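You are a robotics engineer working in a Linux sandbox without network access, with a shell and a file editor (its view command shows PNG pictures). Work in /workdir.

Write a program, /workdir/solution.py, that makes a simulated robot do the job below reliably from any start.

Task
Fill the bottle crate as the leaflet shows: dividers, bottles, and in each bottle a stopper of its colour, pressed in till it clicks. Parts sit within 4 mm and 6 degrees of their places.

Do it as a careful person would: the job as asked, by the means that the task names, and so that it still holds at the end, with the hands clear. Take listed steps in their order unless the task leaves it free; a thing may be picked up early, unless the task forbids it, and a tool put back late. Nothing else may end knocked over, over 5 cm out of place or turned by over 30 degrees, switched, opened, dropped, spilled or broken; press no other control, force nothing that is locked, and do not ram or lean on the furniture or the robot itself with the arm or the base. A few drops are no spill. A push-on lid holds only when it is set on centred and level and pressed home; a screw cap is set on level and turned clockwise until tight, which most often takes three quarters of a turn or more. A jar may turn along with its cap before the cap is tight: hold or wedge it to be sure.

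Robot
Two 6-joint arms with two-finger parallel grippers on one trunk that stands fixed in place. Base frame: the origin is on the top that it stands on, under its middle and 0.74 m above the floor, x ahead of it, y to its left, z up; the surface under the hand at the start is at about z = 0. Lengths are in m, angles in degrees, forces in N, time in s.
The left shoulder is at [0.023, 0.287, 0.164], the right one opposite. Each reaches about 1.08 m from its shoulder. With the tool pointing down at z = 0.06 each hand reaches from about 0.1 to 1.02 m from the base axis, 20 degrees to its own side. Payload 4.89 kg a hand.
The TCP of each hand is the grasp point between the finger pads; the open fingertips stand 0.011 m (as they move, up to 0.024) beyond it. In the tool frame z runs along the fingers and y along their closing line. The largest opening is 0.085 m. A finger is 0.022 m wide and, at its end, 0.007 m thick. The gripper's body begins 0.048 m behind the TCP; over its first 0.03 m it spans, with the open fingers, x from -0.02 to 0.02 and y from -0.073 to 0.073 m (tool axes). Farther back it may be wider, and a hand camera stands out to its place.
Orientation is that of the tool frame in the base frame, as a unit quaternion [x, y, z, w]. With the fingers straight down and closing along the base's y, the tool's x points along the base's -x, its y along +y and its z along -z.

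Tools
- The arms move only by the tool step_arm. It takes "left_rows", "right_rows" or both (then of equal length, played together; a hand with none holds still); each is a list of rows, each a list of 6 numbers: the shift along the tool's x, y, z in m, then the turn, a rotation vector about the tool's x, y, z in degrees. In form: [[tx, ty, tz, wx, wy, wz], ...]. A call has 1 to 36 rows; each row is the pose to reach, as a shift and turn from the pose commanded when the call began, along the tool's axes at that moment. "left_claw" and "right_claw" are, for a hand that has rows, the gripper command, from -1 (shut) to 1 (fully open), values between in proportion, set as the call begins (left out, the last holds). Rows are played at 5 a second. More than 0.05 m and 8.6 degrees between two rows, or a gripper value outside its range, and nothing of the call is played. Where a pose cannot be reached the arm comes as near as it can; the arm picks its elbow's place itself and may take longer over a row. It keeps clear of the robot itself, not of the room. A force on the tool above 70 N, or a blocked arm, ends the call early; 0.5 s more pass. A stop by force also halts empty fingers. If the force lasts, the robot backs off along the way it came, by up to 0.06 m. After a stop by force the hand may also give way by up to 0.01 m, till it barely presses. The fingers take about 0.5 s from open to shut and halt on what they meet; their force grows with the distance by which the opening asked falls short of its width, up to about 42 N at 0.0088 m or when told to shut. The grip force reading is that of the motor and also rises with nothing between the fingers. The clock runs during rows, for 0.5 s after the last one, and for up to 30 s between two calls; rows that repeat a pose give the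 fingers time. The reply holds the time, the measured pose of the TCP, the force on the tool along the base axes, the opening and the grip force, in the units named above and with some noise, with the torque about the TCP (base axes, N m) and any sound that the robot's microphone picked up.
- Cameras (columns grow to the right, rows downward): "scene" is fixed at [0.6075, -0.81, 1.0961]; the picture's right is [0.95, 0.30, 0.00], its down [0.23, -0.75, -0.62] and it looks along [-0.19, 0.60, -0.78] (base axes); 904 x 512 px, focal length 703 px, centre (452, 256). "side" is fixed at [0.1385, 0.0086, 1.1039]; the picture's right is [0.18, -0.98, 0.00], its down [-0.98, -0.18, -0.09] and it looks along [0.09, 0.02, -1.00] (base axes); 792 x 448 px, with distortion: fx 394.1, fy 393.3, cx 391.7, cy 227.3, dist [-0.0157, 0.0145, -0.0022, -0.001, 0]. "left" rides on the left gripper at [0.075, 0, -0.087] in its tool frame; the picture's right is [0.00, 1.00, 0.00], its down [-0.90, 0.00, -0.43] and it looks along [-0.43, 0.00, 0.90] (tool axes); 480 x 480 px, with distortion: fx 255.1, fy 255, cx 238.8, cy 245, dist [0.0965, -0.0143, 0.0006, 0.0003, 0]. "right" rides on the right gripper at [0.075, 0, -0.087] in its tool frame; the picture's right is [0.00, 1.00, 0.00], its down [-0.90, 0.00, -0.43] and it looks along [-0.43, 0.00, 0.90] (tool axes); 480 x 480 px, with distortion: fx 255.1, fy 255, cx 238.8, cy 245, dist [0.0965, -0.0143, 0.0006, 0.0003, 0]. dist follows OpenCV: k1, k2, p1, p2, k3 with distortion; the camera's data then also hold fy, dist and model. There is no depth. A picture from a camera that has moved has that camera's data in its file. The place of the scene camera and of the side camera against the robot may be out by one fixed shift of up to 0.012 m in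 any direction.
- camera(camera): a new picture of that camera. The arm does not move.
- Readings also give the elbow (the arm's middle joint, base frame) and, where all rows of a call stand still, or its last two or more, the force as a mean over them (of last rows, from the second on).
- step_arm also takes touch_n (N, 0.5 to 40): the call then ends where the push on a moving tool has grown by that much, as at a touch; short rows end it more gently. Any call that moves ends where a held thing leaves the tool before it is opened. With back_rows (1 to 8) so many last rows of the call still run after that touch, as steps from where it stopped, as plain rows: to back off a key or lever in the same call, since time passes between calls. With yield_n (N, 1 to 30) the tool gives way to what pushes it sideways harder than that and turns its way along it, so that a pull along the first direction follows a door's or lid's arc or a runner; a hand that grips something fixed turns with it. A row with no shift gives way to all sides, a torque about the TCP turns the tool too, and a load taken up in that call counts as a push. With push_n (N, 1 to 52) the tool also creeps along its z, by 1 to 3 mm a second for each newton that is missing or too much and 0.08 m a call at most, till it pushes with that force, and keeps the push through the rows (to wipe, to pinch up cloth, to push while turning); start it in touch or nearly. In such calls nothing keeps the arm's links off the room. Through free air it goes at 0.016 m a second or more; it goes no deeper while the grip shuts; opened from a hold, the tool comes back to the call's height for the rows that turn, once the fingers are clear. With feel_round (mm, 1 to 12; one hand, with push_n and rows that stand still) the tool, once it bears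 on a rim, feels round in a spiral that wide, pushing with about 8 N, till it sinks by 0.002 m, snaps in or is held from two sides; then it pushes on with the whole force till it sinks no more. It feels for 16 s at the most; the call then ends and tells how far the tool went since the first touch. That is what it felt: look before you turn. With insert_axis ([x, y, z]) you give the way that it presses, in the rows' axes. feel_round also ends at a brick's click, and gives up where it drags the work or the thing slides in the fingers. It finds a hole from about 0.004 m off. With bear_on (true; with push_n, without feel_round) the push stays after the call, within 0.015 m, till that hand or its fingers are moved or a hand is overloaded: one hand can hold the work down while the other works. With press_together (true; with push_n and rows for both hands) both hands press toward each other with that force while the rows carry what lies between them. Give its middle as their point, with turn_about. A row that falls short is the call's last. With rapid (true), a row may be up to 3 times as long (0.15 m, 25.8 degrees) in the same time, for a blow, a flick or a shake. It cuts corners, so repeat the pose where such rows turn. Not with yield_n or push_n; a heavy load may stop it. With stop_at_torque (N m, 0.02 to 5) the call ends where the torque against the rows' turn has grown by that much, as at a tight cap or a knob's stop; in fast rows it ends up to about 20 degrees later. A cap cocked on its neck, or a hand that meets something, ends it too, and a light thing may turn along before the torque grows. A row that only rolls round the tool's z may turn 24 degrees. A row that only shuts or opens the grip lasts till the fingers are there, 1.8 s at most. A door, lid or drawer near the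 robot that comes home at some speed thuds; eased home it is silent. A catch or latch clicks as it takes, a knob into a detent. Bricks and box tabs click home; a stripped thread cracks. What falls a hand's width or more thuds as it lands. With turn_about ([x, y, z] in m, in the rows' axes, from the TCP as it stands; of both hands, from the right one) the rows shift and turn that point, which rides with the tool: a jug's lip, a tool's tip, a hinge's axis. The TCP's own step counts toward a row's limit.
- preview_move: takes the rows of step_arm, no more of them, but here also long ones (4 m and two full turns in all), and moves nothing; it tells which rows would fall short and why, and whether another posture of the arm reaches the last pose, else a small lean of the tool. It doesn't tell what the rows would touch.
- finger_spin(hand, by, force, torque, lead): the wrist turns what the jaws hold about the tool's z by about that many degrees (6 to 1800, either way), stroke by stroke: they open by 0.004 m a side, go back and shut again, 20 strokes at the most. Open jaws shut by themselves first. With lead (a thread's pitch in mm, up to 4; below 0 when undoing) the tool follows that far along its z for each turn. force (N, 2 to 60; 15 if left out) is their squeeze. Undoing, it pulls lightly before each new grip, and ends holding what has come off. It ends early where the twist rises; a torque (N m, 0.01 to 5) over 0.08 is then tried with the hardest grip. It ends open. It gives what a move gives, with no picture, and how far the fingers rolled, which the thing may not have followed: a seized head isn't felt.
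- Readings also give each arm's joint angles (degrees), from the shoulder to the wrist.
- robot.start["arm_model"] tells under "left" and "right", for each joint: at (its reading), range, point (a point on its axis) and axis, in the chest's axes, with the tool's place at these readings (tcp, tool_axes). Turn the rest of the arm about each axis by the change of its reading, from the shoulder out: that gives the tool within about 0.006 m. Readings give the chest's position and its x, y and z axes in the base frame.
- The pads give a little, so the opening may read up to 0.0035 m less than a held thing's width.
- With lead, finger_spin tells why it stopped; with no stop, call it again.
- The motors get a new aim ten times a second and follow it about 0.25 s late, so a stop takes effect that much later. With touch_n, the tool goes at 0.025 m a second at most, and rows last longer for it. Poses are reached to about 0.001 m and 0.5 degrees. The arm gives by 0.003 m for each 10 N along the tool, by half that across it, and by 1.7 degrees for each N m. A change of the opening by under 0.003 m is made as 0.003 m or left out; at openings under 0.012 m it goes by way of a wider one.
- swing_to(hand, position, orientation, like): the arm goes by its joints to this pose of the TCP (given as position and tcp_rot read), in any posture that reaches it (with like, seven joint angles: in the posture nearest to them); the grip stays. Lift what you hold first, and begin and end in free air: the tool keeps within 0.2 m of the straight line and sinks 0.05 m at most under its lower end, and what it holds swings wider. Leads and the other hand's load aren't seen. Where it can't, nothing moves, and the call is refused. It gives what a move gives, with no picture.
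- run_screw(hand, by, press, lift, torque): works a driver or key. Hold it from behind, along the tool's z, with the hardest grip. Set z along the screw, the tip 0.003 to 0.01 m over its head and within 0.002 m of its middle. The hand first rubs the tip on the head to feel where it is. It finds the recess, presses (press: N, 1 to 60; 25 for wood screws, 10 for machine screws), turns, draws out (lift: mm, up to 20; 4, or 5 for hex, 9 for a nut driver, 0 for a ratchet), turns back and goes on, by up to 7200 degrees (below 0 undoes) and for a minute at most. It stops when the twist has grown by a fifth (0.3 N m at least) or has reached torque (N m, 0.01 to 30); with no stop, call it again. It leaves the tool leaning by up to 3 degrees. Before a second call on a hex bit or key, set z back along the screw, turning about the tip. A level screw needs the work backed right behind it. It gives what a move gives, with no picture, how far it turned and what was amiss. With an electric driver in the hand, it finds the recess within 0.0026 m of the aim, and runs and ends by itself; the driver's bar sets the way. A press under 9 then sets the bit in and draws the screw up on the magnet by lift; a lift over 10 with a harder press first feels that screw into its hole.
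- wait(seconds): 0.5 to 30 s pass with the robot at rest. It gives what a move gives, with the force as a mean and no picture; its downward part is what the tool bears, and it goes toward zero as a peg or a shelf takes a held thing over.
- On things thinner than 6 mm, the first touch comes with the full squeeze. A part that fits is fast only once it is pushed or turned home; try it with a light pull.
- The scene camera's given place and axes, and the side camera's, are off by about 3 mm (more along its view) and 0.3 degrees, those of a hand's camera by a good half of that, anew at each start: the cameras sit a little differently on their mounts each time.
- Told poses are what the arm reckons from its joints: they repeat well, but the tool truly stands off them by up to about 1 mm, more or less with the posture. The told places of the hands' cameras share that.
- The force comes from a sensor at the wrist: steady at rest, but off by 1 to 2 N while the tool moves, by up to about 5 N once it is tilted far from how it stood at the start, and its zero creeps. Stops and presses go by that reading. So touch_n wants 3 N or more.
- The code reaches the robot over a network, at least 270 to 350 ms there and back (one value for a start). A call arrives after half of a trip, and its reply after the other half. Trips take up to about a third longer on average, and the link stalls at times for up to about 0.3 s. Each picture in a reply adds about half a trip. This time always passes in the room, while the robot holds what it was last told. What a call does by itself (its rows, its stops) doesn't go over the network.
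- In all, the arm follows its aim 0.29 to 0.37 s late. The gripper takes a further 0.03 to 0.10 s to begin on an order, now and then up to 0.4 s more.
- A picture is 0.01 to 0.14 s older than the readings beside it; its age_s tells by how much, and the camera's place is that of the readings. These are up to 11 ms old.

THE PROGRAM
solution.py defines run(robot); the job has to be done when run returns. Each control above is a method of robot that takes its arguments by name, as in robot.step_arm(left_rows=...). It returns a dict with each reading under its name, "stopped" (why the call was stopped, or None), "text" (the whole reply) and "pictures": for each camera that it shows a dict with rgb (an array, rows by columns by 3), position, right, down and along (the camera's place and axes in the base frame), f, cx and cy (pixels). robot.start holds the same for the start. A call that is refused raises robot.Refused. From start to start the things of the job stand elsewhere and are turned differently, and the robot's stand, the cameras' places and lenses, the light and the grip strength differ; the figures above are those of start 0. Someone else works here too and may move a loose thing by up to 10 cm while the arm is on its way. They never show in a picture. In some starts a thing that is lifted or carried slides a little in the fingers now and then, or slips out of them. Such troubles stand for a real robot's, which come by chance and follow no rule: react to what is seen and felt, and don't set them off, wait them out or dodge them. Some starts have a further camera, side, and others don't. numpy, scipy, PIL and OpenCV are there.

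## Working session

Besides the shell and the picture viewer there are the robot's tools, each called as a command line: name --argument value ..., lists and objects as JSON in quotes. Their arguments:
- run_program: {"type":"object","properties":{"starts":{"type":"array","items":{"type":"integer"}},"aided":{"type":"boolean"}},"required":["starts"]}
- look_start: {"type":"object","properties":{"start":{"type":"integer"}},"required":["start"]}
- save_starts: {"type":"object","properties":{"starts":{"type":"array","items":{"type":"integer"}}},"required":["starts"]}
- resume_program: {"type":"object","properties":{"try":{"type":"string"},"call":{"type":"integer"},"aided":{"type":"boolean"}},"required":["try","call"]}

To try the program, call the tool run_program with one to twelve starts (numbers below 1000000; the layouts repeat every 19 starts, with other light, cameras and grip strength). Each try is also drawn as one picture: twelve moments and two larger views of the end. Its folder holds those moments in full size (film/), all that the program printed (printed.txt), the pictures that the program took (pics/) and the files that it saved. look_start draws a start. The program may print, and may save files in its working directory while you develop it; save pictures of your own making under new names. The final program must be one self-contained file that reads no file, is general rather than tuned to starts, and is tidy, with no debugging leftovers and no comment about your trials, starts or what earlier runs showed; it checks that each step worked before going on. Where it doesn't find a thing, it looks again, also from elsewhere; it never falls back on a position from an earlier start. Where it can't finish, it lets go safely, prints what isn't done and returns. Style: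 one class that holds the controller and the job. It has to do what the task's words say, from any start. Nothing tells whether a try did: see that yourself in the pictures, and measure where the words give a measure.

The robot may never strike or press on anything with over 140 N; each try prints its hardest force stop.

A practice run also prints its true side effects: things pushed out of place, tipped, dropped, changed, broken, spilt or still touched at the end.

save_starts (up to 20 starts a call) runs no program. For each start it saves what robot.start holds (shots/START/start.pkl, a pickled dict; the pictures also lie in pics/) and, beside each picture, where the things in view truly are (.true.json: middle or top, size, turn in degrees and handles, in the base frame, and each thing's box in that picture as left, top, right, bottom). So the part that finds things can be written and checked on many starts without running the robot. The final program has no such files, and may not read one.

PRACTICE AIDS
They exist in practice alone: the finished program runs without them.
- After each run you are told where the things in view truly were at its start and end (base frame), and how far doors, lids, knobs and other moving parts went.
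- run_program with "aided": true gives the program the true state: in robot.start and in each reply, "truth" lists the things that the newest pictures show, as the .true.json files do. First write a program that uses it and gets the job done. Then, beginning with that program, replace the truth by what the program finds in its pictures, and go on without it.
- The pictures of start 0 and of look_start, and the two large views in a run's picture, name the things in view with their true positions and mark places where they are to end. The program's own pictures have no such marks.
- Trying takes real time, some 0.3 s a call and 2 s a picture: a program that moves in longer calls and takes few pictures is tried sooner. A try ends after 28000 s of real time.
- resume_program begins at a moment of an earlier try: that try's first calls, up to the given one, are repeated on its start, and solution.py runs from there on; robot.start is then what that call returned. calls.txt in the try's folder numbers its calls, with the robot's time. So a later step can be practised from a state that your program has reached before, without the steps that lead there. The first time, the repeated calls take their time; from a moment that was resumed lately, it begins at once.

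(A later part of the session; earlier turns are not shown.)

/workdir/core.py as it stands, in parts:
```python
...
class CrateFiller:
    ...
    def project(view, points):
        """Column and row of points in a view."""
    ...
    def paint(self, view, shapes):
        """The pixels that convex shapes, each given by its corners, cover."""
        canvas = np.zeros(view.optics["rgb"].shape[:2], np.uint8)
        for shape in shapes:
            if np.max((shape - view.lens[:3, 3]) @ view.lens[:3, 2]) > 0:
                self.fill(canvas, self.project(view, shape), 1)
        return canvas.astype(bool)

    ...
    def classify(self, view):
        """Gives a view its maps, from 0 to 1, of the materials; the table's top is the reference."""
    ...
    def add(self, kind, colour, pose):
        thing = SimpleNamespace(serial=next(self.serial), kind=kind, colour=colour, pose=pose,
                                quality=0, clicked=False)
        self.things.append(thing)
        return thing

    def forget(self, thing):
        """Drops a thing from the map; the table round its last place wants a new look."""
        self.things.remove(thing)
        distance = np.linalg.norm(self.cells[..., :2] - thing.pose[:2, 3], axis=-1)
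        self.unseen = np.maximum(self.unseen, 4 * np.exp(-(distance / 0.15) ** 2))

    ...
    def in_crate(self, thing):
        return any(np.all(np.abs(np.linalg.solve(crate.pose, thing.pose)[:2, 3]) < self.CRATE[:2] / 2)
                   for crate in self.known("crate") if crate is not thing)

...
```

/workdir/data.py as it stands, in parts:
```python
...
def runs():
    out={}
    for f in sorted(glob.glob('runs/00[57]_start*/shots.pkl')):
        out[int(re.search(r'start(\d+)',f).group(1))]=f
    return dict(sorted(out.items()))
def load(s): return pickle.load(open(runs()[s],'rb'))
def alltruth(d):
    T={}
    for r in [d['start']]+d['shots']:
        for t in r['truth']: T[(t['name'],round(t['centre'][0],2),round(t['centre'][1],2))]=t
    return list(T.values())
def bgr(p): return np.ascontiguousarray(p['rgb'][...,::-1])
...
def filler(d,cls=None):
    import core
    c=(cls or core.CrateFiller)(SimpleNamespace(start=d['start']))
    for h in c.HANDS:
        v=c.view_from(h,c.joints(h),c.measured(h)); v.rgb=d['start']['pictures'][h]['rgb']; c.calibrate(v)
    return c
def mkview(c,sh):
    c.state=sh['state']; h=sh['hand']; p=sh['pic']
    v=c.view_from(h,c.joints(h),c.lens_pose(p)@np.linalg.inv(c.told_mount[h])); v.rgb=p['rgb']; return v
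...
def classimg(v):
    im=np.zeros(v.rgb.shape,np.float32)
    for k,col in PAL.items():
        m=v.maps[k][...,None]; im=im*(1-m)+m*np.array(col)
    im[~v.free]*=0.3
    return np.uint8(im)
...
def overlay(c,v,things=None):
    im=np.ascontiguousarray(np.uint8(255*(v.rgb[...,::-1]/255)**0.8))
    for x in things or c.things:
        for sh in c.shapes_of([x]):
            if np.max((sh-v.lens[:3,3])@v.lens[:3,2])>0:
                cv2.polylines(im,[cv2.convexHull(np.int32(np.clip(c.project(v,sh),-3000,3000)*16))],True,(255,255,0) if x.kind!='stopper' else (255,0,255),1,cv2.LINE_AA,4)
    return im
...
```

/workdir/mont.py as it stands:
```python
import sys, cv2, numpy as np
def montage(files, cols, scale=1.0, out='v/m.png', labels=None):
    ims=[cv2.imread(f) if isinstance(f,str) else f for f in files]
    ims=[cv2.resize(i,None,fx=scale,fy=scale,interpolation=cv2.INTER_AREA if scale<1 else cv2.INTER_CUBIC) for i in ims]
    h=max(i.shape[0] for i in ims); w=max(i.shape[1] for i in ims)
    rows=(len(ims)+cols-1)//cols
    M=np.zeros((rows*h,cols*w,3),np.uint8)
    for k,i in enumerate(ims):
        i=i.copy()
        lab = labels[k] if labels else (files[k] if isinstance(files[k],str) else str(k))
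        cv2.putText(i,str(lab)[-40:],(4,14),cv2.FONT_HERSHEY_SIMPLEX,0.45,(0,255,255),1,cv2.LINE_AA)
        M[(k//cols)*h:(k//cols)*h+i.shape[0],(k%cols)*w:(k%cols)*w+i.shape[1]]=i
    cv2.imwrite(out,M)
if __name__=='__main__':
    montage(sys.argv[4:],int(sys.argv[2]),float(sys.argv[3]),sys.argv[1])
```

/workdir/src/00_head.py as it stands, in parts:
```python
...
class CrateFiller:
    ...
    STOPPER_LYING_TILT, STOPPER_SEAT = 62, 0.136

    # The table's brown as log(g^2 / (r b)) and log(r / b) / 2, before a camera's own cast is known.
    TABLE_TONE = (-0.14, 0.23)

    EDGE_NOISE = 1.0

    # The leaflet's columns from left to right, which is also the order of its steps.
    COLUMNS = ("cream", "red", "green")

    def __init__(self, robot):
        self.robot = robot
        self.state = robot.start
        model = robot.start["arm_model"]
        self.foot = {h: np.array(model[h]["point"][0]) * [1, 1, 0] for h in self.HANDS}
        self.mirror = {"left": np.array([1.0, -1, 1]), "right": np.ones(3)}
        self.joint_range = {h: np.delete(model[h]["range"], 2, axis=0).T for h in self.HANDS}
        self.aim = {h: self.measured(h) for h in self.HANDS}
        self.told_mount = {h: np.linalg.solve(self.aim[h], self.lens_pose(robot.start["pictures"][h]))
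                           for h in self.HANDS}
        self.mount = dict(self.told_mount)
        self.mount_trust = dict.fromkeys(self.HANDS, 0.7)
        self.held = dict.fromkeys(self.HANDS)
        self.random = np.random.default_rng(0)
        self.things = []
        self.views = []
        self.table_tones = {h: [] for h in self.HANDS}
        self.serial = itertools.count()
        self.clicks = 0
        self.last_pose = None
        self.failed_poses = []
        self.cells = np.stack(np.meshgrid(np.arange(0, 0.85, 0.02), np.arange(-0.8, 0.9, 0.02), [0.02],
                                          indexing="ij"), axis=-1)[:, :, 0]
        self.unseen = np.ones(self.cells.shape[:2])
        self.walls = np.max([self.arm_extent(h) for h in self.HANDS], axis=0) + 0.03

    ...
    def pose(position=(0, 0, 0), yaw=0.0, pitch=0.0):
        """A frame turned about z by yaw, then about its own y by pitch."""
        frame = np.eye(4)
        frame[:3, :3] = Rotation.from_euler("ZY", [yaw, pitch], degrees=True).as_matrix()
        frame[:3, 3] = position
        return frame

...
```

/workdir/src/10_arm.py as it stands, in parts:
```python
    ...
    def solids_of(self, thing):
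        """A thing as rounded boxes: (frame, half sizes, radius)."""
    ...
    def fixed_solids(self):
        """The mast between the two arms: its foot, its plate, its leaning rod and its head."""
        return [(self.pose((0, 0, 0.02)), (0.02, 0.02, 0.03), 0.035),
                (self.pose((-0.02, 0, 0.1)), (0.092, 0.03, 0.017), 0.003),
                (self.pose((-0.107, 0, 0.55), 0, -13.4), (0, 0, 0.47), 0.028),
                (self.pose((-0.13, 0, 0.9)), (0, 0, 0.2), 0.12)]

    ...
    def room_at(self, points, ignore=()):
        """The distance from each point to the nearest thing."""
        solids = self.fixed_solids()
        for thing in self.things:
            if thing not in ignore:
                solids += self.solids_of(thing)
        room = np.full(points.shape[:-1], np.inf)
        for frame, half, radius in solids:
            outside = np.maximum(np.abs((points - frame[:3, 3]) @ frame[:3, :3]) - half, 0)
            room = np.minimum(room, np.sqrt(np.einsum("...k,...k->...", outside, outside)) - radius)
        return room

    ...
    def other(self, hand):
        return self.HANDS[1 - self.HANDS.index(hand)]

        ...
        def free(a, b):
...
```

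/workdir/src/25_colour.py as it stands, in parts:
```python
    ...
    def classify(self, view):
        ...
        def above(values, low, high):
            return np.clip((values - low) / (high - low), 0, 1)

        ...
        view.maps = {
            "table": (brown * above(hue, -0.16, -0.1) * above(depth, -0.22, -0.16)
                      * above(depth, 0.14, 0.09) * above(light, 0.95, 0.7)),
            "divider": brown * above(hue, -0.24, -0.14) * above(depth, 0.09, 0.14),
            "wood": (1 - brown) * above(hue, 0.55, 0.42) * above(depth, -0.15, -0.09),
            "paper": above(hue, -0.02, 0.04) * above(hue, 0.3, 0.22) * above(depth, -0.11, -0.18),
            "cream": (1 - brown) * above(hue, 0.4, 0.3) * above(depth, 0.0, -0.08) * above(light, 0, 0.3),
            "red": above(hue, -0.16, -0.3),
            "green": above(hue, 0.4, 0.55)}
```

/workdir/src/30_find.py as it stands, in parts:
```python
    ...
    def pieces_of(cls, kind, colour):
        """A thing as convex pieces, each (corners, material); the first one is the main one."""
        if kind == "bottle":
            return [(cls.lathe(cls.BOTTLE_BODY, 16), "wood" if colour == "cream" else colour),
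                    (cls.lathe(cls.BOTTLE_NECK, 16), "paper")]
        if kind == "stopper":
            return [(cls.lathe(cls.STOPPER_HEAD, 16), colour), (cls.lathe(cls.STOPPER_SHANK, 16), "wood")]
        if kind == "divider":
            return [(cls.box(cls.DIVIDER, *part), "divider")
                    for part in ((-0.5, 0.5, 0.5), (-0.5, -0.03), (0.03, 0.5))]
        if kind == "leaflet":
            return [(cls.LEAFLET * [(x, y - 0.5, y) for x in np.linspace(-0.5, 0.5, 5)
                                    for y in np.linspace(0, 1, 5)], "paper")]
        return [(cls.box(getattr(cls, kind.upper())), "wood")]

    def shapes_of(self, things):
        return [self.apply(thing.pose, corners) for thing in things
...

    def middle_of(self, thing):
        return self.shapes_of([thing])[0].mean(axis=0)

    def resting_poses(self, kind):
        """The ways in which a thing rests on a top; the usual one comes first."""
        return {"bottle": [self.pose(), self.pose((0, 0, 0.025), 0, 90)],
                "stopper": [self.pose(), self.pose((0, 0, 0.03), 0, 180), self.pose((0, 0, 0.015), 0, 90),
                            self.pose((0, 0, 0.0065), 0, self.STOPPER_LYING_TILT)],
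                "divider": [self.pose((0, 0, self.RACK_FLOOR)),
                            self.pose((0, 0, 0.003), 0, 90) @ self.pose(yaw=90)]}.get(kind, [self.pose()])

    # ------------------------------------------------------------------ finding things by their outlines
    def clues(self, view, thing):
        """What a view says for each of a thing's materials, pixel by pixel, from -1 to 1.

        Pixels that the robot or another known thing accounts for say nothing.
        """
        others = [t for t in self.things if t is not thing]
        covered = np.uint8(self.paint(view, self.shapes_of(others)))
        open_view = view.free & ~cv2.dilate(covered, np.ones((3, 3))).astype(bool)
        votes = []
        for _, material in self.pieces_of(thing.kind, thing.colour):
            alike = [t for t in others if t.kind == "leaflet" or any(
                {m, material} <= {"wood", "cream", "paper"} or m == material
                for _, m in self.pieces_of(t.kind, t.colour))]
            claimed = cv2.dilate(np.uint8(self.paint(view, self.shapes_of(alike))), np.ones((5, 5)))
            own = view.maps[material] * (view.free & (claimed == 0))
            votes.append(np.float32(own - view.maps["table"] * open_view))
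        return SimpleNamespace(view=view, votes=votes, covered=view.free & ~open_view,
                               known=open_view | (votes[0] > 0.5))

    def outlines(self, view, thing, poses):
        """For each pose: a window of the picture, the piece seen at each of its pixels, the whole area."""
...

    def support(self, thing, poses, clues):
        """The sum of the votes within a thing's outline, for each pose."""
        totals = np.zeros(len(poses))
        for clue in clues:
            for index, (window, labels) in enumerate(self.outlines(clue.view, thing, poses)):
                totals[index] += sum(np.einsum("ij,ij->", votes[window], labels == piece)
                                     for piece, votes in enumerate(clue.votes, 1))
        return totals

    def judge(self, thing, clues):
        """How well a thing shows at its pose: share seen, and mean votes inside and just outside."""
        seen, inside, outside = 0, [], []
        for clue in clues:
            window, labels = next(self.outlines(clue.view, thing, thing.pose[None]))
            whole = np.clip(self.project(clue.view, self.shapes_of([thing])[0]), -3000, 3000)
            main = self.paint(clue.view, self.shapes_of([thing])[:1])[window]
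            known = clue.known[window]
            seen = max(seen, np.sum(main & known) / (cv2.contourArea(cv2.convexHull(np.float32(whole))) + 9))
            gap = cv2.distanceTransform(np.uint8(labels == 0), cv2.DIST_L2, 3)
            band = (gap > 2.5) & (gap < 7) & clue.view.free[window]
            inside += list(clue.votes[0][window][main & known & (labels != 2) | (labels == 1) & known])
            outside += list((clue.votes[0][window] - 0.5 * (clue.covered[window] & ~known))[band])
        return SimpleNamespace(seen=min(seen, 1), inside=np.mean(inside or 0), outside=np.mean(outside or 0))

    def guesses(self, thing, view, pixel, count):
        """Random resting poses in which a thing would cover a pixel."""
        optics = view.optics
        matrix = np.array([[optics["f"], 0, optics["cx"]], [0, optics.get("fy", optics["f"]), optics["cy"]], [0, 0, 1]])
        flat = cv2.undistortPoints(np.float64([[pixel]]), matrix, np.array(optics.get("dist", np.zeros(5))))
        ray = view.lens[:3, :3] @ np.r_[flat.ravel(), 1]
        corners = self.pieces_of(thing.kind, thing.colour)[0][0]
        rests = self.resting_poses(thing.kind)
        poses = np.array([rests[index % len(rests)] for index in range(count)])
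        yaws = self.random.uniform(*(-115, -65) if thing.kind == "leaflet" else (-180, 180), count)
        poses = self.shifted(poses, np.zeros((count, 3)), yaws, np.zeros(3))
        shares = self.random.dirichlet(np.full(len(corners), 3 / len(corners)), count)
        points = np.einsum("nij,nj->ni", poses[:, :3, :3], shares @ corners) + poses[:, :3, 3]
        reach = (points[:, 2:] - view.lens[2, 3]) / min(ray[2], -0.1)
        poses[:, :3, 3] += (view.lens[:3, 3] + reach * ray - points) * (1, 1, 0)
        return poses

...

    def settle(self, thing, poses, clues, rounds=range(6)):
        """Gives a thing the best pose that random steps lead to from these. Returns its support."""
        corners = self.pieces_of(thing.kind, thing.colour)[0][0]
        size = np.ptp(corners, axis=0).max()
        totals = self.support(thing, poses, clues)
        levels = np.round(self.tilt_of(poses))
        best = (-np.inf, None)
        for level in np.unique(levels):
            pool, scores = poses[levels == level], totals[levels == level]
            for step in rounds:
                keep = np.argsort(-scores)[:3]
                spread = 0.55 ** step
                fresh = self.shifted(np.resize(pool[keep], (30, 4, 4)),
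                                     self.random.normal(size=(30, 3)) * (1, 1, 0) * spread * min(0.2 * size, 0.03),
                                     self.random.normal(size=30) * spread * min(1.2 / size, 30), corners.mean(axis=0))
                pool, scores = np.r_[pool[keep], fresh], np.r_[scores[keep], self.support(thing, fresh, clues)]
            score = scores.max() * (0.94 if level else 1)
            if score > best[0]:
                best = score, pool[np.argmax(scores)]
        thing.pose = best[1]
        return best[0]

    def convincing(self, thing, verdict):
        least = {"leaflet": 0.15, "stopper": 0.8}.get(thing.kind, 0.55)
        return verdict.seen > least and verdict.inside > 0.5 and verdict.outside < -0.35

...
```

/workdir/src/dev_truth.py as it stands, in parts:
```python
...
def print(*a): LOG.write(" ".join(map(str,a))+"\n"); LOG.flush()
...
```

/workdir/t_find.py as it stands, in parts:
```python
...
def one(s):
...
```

```bash
cd /workdir && python3 - <<'E'
p='src/30_find.py'; s=open(p).read()
s=s.replace('''        """The ways in which a thing rests on a top; the usual one comes first."""
        return {"bottle": [self.pose(), self.pose((0, 0, 0.025), 0, 90)],
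                "stopper": [self.pose(), self.pose((0, 0, 0.03), 0, 180), self.pose((0, 0, 0.015), 0, 90),
                            self.pose((0, 0, 0.0065), 0, self.STOPPER_LYING_TILT)],
                "divider": [self.pose((0, 0, self.RACK_FLOOR)),
                            self.pose((0, 0, 0.003), 0, 90) @ self.pose(yaw=90)]}.get(kind, [self.pose()])
''','''        """The ways in which a thing may rest; bottles and dividers lie only once they have fallen."""
        if kind == "stopper":
            return [self.pose((0, 0, height), 0, tilt) for height, tilt
                    in ((0, 0), (0.0065, self.STOPPER_LYING_TILT), (0.015, 90), (0.03, 180))]
        usual = self.pose((0, 0, self.RACK_FLOOR * (kind == "divider")))
        lying = {"bottle": self.pose((0, 0, 0.025), 0, 90),
                 "divider": self.pose((0, 0, 0.003), 0, 90) @ self.pose(yaw=90)}
        return [usual, lying[kind]] if kind in self.fallen and kind in lying else [usual]
''')
s=s.replace('''        others = [t for t in self.things if t is not thing]
        covered''','''        others = [t for t in self.things if t is not thing
                  and (t.kind != "stopper" or thing.kind == "stopper" or t.pose[2, 3] > 0.05)]
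        covered''')
old=s[s.index("    def judge(self"):s.index("    def guesses(self")]
new='''    def judge(self, thing, clue):
        """How well a thing shows at its pose, and whether that is enough to believe in it."""
        view, main = clue.view, self.shapes_of([thing])[0]
        window, labels = next(self.outlines(view, thing, thing.pose[None]))
        area = cv2.contourArea(cv2.convexHull(np.float32(np.clip(self.project(view, main), -3000, 3000))))
        known, votes = clue.known[window], clue.votes[0][window]
        seen = min(np.sum(self.paint(view, [main])[window] & known) / (area + 9), 1)
        gap = cv2.distanceTransform(np.uint8(labels == 0), cv2.DIST_L2, 3)
        band = (gap > 2.5) & (gap < 7) & view.free[window]
        inside, outside, spill = (np.sum(values[part]) / (np.sum(part) + 1) for values, part in (
            (votes, (labels == 1) & known), (votes - 0.5 * (clue.covered[window] & ~known), band),
            (votes > 0.5, band)))
        least, most = {"leaflet": (0.15, 1), "stopper": (0.8, 0.12)}.get(thing.kind, (0.55, 0.3))
        return SimpleNamespace(
            seen=seen, inside=inside, enough=seen > min(least, 0.4),
            sure=seen > least and inside > 0.5 and outside < -0.35 and spill < most,
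            quality=seen * inside * -outside / np.linalg.norm(main.mean(axis=0) - view.lens[:3, 3]))

'''
s=s.replace(old,new)
s=s.replace('''    def support(self, thing, poses, clues):
        """The sum of the votes within a thing's outline, for each pose."""
        totals = np.zeros(len(poses))
        for clue in clues:
            for index, (window, labels) in enumerate(self.outlines(clue.view, thing, poses)):
                totals[index] += sum(np.einsum("ij,ij->", votes[window], labels == piece)
                                     for piece, votes in enumerate(clue.votes, 1))
        return totals
''','''    def support(self, thing, poses, clue):
        """The sum of the votes within a thing's outline, for each pose."""
        return np.array([sum(np.einsum("ij,ij->", votes[window], labels == piece)
                             for piece, votes in enumerate(clue.votes, 1))
                         for window, labels in self.outlines(clue.view, thing, poses)])
''')
s=s.replace("def settle(self, thing, poses, clues, rounds","def settle(self, thing, poses, clue, rounds").replace("self.support(thing, poses, clues)","self.support(thing, poses, clue)").replace("self.support(thing, fresh, clues)","self.support(thing, fresh, clue)")
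s=s[:s.index("    def convincing(self")]+'''    def distance(self, first, second):
        """How far the middle of one thing lies from another's surface."""
        return self.room_at(self.middle_of(first), [t for t in self.things if t is not second], mast=False)

    def discover(self, view, kinds):
        """Adds the things of these kinds, all of one material, that no known thing accounts for."""
        samples = [SimpleNamespace(kind=kind, colour=colour) for kind, colour in kinds]
        tried = np.zeros(view.free.shape, np.uint8)
        for _ in range(8):
            clues = [self.clues(view, sample) for sample in samples]
            patches = cv2.morphologyEx(np.uint8(clues[0].votes[0] > 0.5), cv2.MORPH_CLOSE, np.ones((3, 3)))
            beside_ground = cv2.dilate(np.uint8((view.maps["table"] > 0.8) | clues[0].covered), np.ones((25, 25)))
            depth = cv2.distanceTransform(patches, cv2.DIST_L2, 3) * (tried == 0) * beside_ground
            pixel = cv2.minMaxLoc(depth)[3]
            if depth.max() < {"divider": 1.8, "leaflet": 9}.get(kinds[0][0], 4.5):
                return
            cv2.circle(tried, pixel, int(4 * depth.max()) + 12, 1, -1)
            found = []
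            for sample, clue in zip(samples, clues):
                poses = self.guesses(sample, view, pixel, 160)
                poses = poses[np.all((poses[:, :2, 3] > (-0.08, -0.9)) & (poses[:, :2, 3] < 0.9), axis=1)]
                if len(poses):
                    score = self.settle(sample, poses, clue)
                    verdict = self.judge(sample, clue)
                    sample.quality = verdict.quality
                    if verdict.sure:
                        found.append((score, sample))
            if found:
                self.admit(max(found, key=lambda entry: entry[0])[1])

    def rivals(self, thing):
        """The known things that cannot be there if this one is."""
        def clash(other):
            if thing.kind == other.kind and thing.kind not in self.PARTS:
                return True
            if "divider" in (thing.kind, other.kind) and thing.kind != other.kind:
                return False
            points = [np.r_[shape, (shape + shape.mean(axis=0)) / 2][:, None] * 0.8 + shape.mean(axis=0) * 0.2
                      for shape in (self.shapes_of([t])[0] for t in (thing, other))]
            return min(self.gap_to(points[0], self.solids_of(other)).min(),
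                       self.gap_to(points[1], self.solids_of(thing)).min()) <= 0

        return [other for other in self.things if other is not thing and clash(other)]

    def admit(self, sample):
        """Puts a thing on the map, unless it clashes with one that was seen better."""
        rivals = self.rivals(sample)
        if self.gap_to(self.shapes_of([sample])[0], self.fixed_solids()).min() > 0 and all(
                rival.quality < sample.quality or rival.kind == "stopper" != sample.kind for rival in rivals):
            self.things = [thing for thing in self.things if thing not in rivals]
            self.add(sample.kind, sample.colour, sample.pose).quality = sample.quality

    def recheck(self, view, thing):
        """Holds a known thing against a view. Returns False if the view casts doubt on it.

        A thing that is plainly not at its place is forgotten; a better view improves its pose.
        """
        clue = self.clues(view, thing)
        old = self.judge(thing, clue)
        if not old.enough or (old.sure and old.inside > 0.6 and old.quality < 1.1 * thing.quality):
            return True
        before = thing.pose
        self.settle(thing, before[None], clue, range(1, 6))
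        new = self.judge(thing, clue)
        if new.sure and (new.quality > 0.8 * thing.quality or old.inside < 0.35):
            thing.quality = new.quality
            return True
        thing.pose = before
        if old.inside < 0.1:
            self.forget(thing)
        return old.inside < 0.1

    def study(self, view):
        """Brings the map up to date. A thing in doubt stays only if nothing better takes its place."""
        self.classify(view)
        held = [load.thing for load in self.held.values() if load]
        doubted = [thing for thing in list(self.things)
                   if thing not in held and not self.in_crate(thing) and not self.recheck(view, thing)]
        self.things = [thing for thing in self.things if thing not in doubted]
        groups = [[("bottle", "red")], [("bottle", "green")], [("divider", None)],
                  [("crate", None), ("block", None), ("rack", None), ("bottle", "cream")], [("leaflet", None)]]
        for kinds in groups:
            self.discover(view, kinds)
        for late, kinds in ((False, ()), (True, [[("stopper", colour)] for colour in self.COLUMNS])):
            for group in kinds:
                self.discover(view, group)
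            for thing in doubted:
                if (thing.kind == "stopper") == late:
                    rivals = self.rivals(thing)
                    if all(rival.quality < 0.8 * thing.quality for rival in rivals):
                        self.things = [t for t in self.things if t not in rivals] + [thing]
'''
s=s.replace('''    def distance(self, first, second):
        """How far the middle of one thing lies from another's surface."""
        return self.room_at(self.middle_of(first), [t for t in self.things if t is not second], mast=False)

''','')
open(p,'w').write(s)
p='src/10_arm.py'; s=open(p).read()
s=s.replace('''                solids += self.solids_of(thing)
        room = np.full''','''                solids += self.solids_of(thing)
        return self.gap_to(points, solids)

    @staticmethod
    def gap_to(points, solids):
        room = np.full''')
open(p,'w').write(s)
p='src/00_head.py'; s=open(p).read()
s=s.replace('''        self.views = []
''','''        self.fallen = set()
''').replace('''    COLUMNS = ("cream", "red", "green")
''','''    COLUMNS = ("cream", "red", "green")
    PARTS = ("divider", "bottle", "stopper")
''')
open(p,'w').write(s)
E
./mk truth; export OMP_NUM_THREADS=1; time python3 t_find.py | cut -c1-500
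```

```text
0 after 7: cpu 6 miss [] ghosts [] off []
   0 ghost [('rack', None, [0.32, -0.14], 0), ('stopper', 'red', [0.19, 0.39], 0)]
1 after 7: cpu 4 miss [] ghosts [] off []
2 after 7: cpu 5 miss [] ghosts [] off []
3 after 7: cpu 5 miss [] ghosts [] off [('divider', [2.5, 8.0, 0.0], 0.4, 0, 0)]
   5 ghost [('leaflet', None, [0.83, -0.38], 0)]
4 after 7: cpu 6 miss [('leaflet', [0.619, 0.125])] ghosts [('leaflet', None, [0.83, -0.38], 0)] off []
5 after 6: cpu 5 miss [] ghosts [] off []
7 after 7: cpu 6 miss [] ghosts [] off []
   4 ghost [('stopper', 'cream', [0.25, 0.36], 89)]
8 after 7: cpu 6 miss [('cream liqueur bottle', [0.225, 0.37])] ghosts [('stopper', 'cream', [0.25, 0.36], 89)] off []
9 after 7: cpu 6 miss [('slotted divider', [0.59, -0.231])] ghosts [] off [('stopper', [3.2, 5.7, -1.5], -49.7, 62, 0)]
13 after 7: cpu 6 miss [] ghosts [] off [('stopper', [1.2, 5.7, 2.0], 87.7, 0, 62)]
   0 ghost [('rack', None, [0.31, -0.3], 0)]
14 after 7: cpu 6 miss [('green stopper', [0.722, -0.227])] ghosts [] off []
17 after 7: cpu 5 miss [('green liqueur bottle', [0.216, 0.315])] ghosts [] off []
18 after 7: cpu 7 miss [] ghosts [] off []
real	0m41.583s
user	1m15.213s
sys	0m0.581s
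```

```bash
cd /workdir && python3 mont.py v/m.png 4 0.95 v/f4_5.png v/f4_4.png v/f8_4.png v/f8_0.png v/f8_5.png v/f9_2.png v/f9_3.png v/f9_6.png v/f17_0.png v/f17_4.png v/f17_5.png v/f17_7.png
```

```text
(no output)
```

View /workdir/v/m.png

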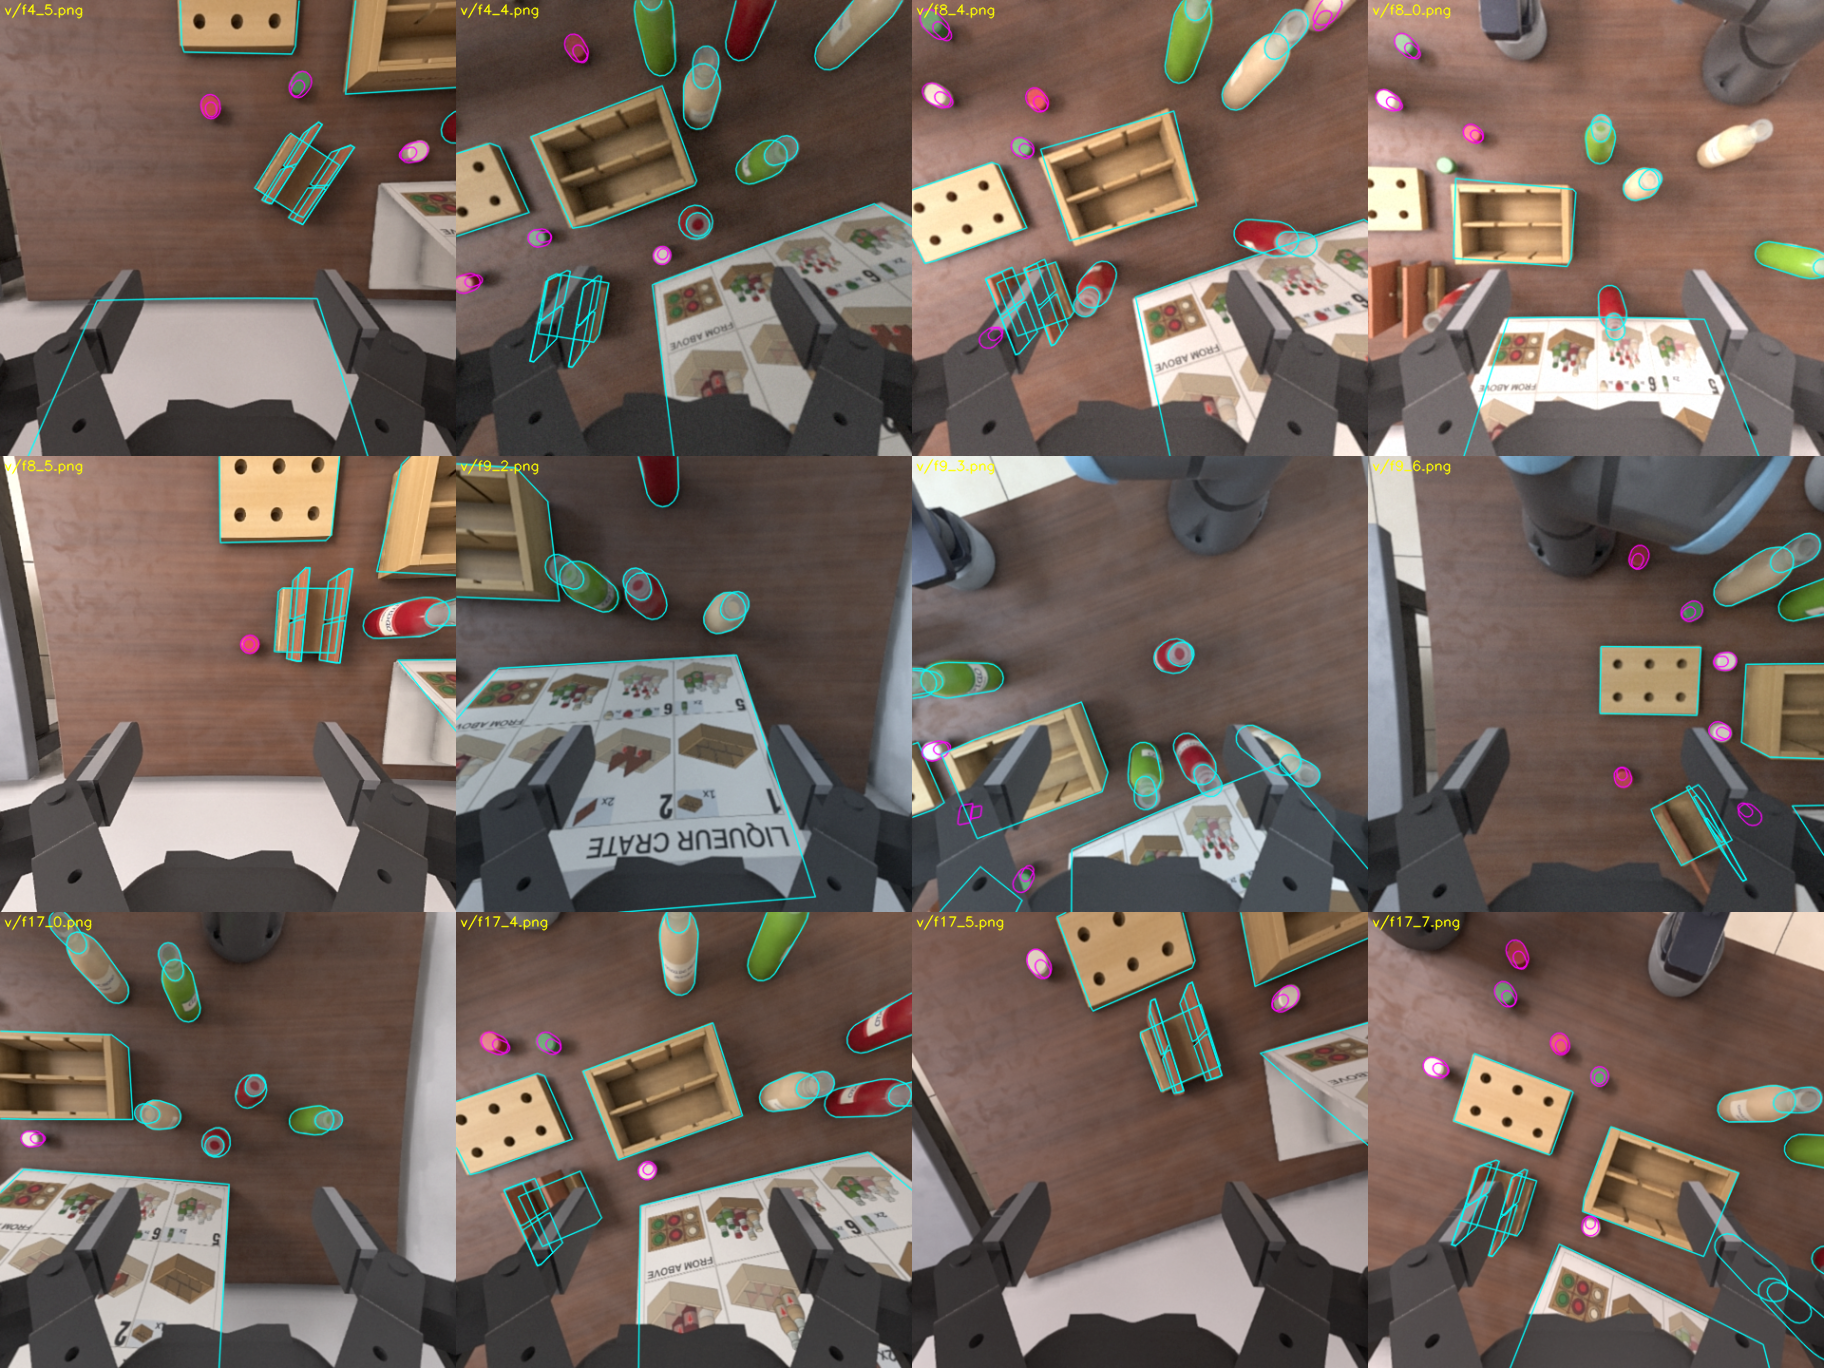

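```bash
cd /workdir && export OMP_NUM_THREADS=1; cat > t_tr.py <<'E'
from data import *; import sys,core
s=int(sys.argv[1]); kind=sys.argv[2]; xy=np.array(list(map(float,sys.argv[3:5])))
class T(core.CrateFiller):
    def judge(s,t,c):
        v=super().judge(t,c)
        if t.kind==kind and np.linalg.norm(t.pose[:2,3]-xy)<.06: print('   ',hasattr(t,'serial'),t.colour,np.round(t.pose[:2,3],3),{k:round(float(x),2) for k,x in vars(v).items()})
        return v
d=load(s); c=filler(d,T); ims=[]
for k,sh in enumerate([x for x in d['shots'] if x['tag'] in('first','survey')]):
    print(k,[np.round(t.pose[:2,3],3) for t in c.known(kind) if np.linalg.norm(t.pose[:2,3]-xy)<.06]); v=mkview(c,sh); c.study(v); cv2.imwrite(f'v/c{k}.png',np.hstack([overlay(c,v),classimg(v)]))
E
python3 t_tr.py 17 bottle .216 .315; python3 t_tr.py 8 bottle .225 .37;  python3 mont.py v/m.png 2 0.9 v/c0.png v/c1.png v/c2.png v/c3.png
```

```text
0 []
    False green [0.214 0.312] {'seen': 1.0, 'inside': 0.89, 'enough': 1.0, 'sure': 1.0, 'quality': 1.72}
1 [array([0.214, 0.312])]
    True green [0.214 0.312] {'seen': 0.59, 'inside': 0.98, 'enough': 1.0, 'sure': 1.0, 'quality': 0.89}
2 [array([0.214, 0.312])]
    True green [0.214 0.312] {'seen': 0.04, 'inside': 0.93, 'enough': 0.0, 'sure': 0.0, 'quality': 0.07}
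3 [array([0.214, 0.312])]
    True green [0.214 0.312] {'seen': 1.0, 'inside': 0.98, 'enough': 1.0, 'sure': 1.0, 'quality': 2.37}
    True green [0.212 0.313] {'seen': 1.0, 'inside': 0.99, 'enough': 1.0, 'sure': 1.0, 'quality': 2.35}
4 [array([0.212, 0.313])]
    True green [0.212 0.313] {'seen': 0.71, 'inside': 0.98, 'enough': 1.0, 'sure': 1.0, 'quality': 1.34}
5 [array([0.212, 0.313])]
    True green [0.212 0.313] {'seen': 0.0, 'inside': 0.0, 'enough': 0.0, 'sure': 0.0, 'quality': -0.0}
6 [array([0.212, 0.313])]
    True green [0.212 0.313] {'seen': 0.0, 'inside': 0.0, 'enough': 0.0, 'sure': 0.0, 'quality': -0.0}
7 [array([0.212, 0.313])]
    True green [0.212 0.313] {'seen': 0.35, 'inside': 0.98, 'enough': 0.0, 'sure': 0.0, 'quality': 0.62}
0 []
    False cream [0.226 0.369] {'seen': 1.0, 'inside': 0.43, 'enough': 1.0, 'sure': 0.0, 'quality': 0.85}
1 []
2 []
    False cream [0.225 0.371] {'seen': 0.46, 'inside': 0.79, 'enough': 1.0, 'sure': 0.0, 'quality': 0.77}
3 []
    False cream [0.225 0.369] {'seen': 1.0, 'inside': 0.28, 'enough': 1.0, 'sure': 0.0, 'quality': 0.66}
4 []
    False cream [0.226 0.371] {'seen': 0.2, 'inside': 0.77, 'enough': 0.0, 'sure': 0.0, 'quality': 0.25}
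5 []
6 []
7 []
```

View /workdir/v/m.png

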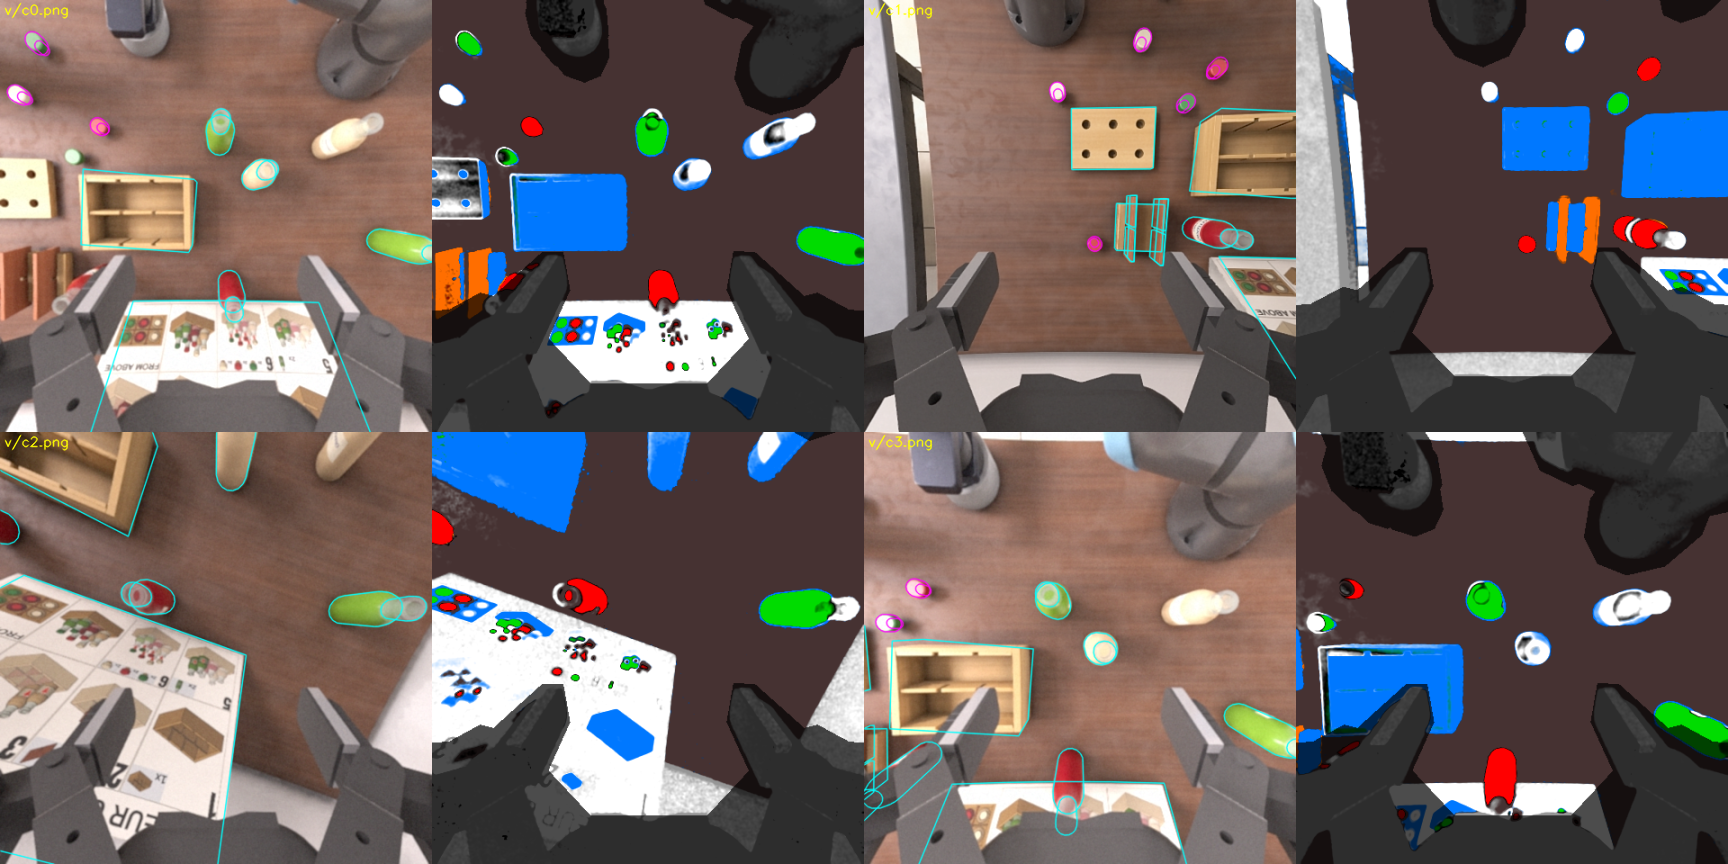

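```bash
cd /workdir && export OMP_NUM_THREADS=1; python3 - <<'E'
p='data.py'; s=open(p).read()
s=s.replace('''        for t in r['truth']: T[(t['name'],round(t['centre'][0],2),round(t['centre'][1],2))]=t''','''        for t in r['truth']:
            if not any(u['name']==t['name'] and np.linalg.norm(np.subtract(u['centre'],t['centre']))<.01 for u in T.values()): T[len(T)]=t''')
open(p,'w').write(s)
p='src/25_colour.py'; s=open(p).read()
s=s.replace('''            "green": above(hue, 0.4, 0.55)}
''','''            "green": above(hue, 0.4, 0.55)}
        glare = above(smooth[..., :2].min(axis=2), 215, 240)
        view.maps["cream"] = np.maximum(view.maps["cream"], glare)
        view.maps["milk"] = np.minimum(view.maps["cream"] + view.maps["wood"], 1)
''')
open(p,'w').write(s)
p='src/30_find.py'; s=open(p).read()
s=s.replace('"wood" if colour == "cream" else colour','"milk" if colour == "cream" else colour')
s=s.replace('{"wood", "cream", "paper"}','{"wood", "cream", "milk", "paper"}')
s=s.replace('''            if thing.kind == other.kind and thing.kind not in self.PARTS:
                return True
''','')
s=s.replace('''        rivals = self.rivals(sample)
        if self.gap_to(self.shapes_of([sample])[0], self.fixed_solids()).min() > 0 and all(
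                rival.quality < sample.quality or rival.kind == "stopper" != sample.kind for rival in rivals):
''','''        rivals, corners = self.rivals(sample), self.shapes_of([sample])[0]
        within = (corners[:, :2] > self.cells[0, 0, :2] - 0.05) & (corners[:, :2] < self.cells[-1, -1, :2])
        if within.all() and self.gap_to(corners, self.fixed_solids()).min() > 0 and all(
                rival.quality < sample.quality or rival.kind == "stopper" != sample.kind for rival in rivals):
''')
s=s.replace('''                poses = self.guesses(sample, view, pixel, 160)
                poses = poses[np.all((poses[:, :2, 3] > (-0.08, -0.9)) & (poses[:, :2, 3] < 0.9), axis=1)]
                if len(poses):
''','''                poses = self.guesses(sample, view, pixel, 160)
                poses = poses[np.all((poses[:, :2, 3] > (-0.08, -0.9)) & (poses[:, :2, 3] < 0.9), axis=1)]
                if len(poses):
''')
s=s.replace('''                  [("crate", None), ("block", None), ("rack", None), ("bottle", "cream")], [("leaflet", None)]]''','''                  [("crate", None), ("block", None), ("rack", None), ("bottle", "cream")], [("leaflet", None)],
                  [("bottle", "cream")]]''')
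open(p,'w').write(s)
E
./mk truth; time python3 t_find.py all | cut -c1-500
cat > t_wall.py <<'E'
from data import *; from mont import montage
ims=[]
for s in runs():
    d=load(s); c=filler(d); T=alltruth(d); cy=[t for t in T if t['name']=='bottle crate'][0]['centre'][1]
    yes=np.zeros(c.cells.shape[:2]); n=yes.copy(); w0=c.walls.copy()
    for sh in [x for x in d['shots'] if x['tag'] in('first','survey')]:
        v=mkview(c,sh); c.classify(v); px=c.project(v,c.cells); f=c.sample(v.free,px)*(np.linalg.norm(c.cells[...,:2]-v.lens[:2,3],axis=-1)<.55); yes+=f*c.sample(v.maps['table'],px); n+=f
    m=yes/(n+.2); top=m>.6
    print(s,'true',.79,round(cy+.66,2),'start',w0.round(2),'est',c.cells[top.sum(1)>=8,0,0].max().round(2),c.cells[0,top.sum(0)>=8,1].max().round(2),'right',round(cy-.66,2),c.cells[0,top.sum(0)>=8,1].min().round(2))
    ims.append(cv2.resize(np.uint8(np.dstack([m,m,(n<.5)*.5+m*.5])*255)[::-1,::-1],None,fx=5,fy=5,interpolation=0))
montage(ims,4,1,'v/m.png')
E
python3 t_wall.py
```

```text
0 after 7: cpu 7 miss [] ghosts [] off []
0 after 22: cpu 16 miss [] ghosts [] off []
   0 ghost [('rack', None, [0.32, -0.14], 0), ('stopper', 'red', [0.19, 0.39], 0)]
1 after 7: cpu 6 miss [] ghosts [] off []
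1 after 22: cpu 12 miss [] ghosts [] off []
2 after 7: cpu 6 miss [] ghosts [] off [('stopper', [2.6, -1.7, 2.0], 74.5, 0, 62)]
2 after 21: cpu 12 miss [] ghosts [] off [('stopper', [-0.7, -1.3, 2.0], 55.8, 0, 62)]
3 after 7: cpu 6 miss [] ghosts [] off []
3 after 21: cpu 11 miss [] ghosts [] off []
4 after 7: cpu 7 miss [] ghosts [] off []
4 after 21: cpu 12 miss [] ghosts [] off []
   1 ghost [('bottle', 'cream', [0.57, 0.2], 0)]
   2 ghost [('block', None, [0.37, 0.23], 0), ('bottle', 'cream', [0.31, 0.12], 0)]
5 after 6: cpu 8 miss [('leaflet', [0.649, 0.309])] ghosts [('bottle', 'cream', [0.57, 0.2], 0)] off []
5 after 21: cpu 18 miss [('leaflet', [0.649, 0.309])] ghosts [('bottle', 'cream', [0.57, 0.2], 0)] off []
7 after 7: cpu 6 miss [] ghosts [] off []
7 after 22: cpu 12 miss [] ghosts [] off []
8 after 7: cpu 7 miss [] ghosts [] off []
8 after 22: cpu 14 miss [] ghosts [] off []
9 after 7: cpu 7 miss [] ghosts [] off []
9 after 21: cpu 13 miss [] ghosts [] off []
13 after 7: cpu 7 miss [] ghosts [] off [('divider', [-2.9, -8.6, 0.0], 5.2, 0, 0), ('stopper', [0.6, -2.0, 2.0], -24.3, 0, 62)]
13 after 21: cpu 12 miss [] ghosts [] off [('stopper', [3.9, 2.7, 2.0], -50.0, 0, 62)]
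   0 ghost [('rack', None, [0.31, -0.3], 0)]
14 after 7: cpu 7 miss [('green stopper', [0.722, -0.227])] ghosts [] off []
14 after 20: cpu 12 miss [] ghosts [] off []
17 after 7: cpu 6 miss [] ghosts [] off []
   13 ghost [('stopper', 'cream', [0.5, 0.77], 89)]
17 after 22: cpu 13 miss [] ghosts [('stopper', 'cream', [0.5, 0.77], 89)] off []
18 after 7: cpu 8 miss [] ghosts [] off [('leaflet', [2.1, 14.3, -0.5], -2.8, 0, 0)]
18 after 22: cpu 15 miss [] ghosts [] off [('leaflet', [2.1, 14.3, -0.5], -2.8, 0, 0)]
0 true 0.79 0.65 start [0.64 0.51] est 0.76 0.62 right -0.67 -0.64
1 true 0.79 0.75 start [0.75 0.51] est 0.76 0.7 right -0.57 -0.54
2 true 0.79 0.75 start [0.76 0.51] est 0.76 0.72 right -0.57 -0.56
3 true 0.79 0.65 start [0.67 0.51] est 0.76 0.62 right -0.67 -0.64
4 true 0.79 0.6 start [0.69 0.51] est 0.72 0.58 right -0.72 -0.7
5 true 0.79 0.85 start [0.49 0.89] est 0.76 0.82 right -0.47 -0.44
7 true 0.79 0.55 start [0.65 0.51] est 0.76 0.52 right -0.77 -0.74
8 true 0.79 0.65 start [0.66 0.51] est 0.76 0.62 right -0.67 -0.64
9 true 0.79 0.65 start [0.78 0.51] est 0.76 0.62 right -0.67 -0.64
13 true 0.79 0.65 start [0.66 0.51] est 0.76 0.62 right -0.67 -0.64
14 true 0.79 0.6 start [0.67 0.51] est 0.76 0.58 right -0.72 -0.7
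17 true 0.79 0.75 start [0.64 0.61] est 0.76 0.72 right -0.57 -0.54
18 true 0.79 0.55 start [0.6  0.51] est 0.76 0.52 right -0.77 -0.74
real	1m31.372s
user	2m54.605s
sys	0m0.730s
```

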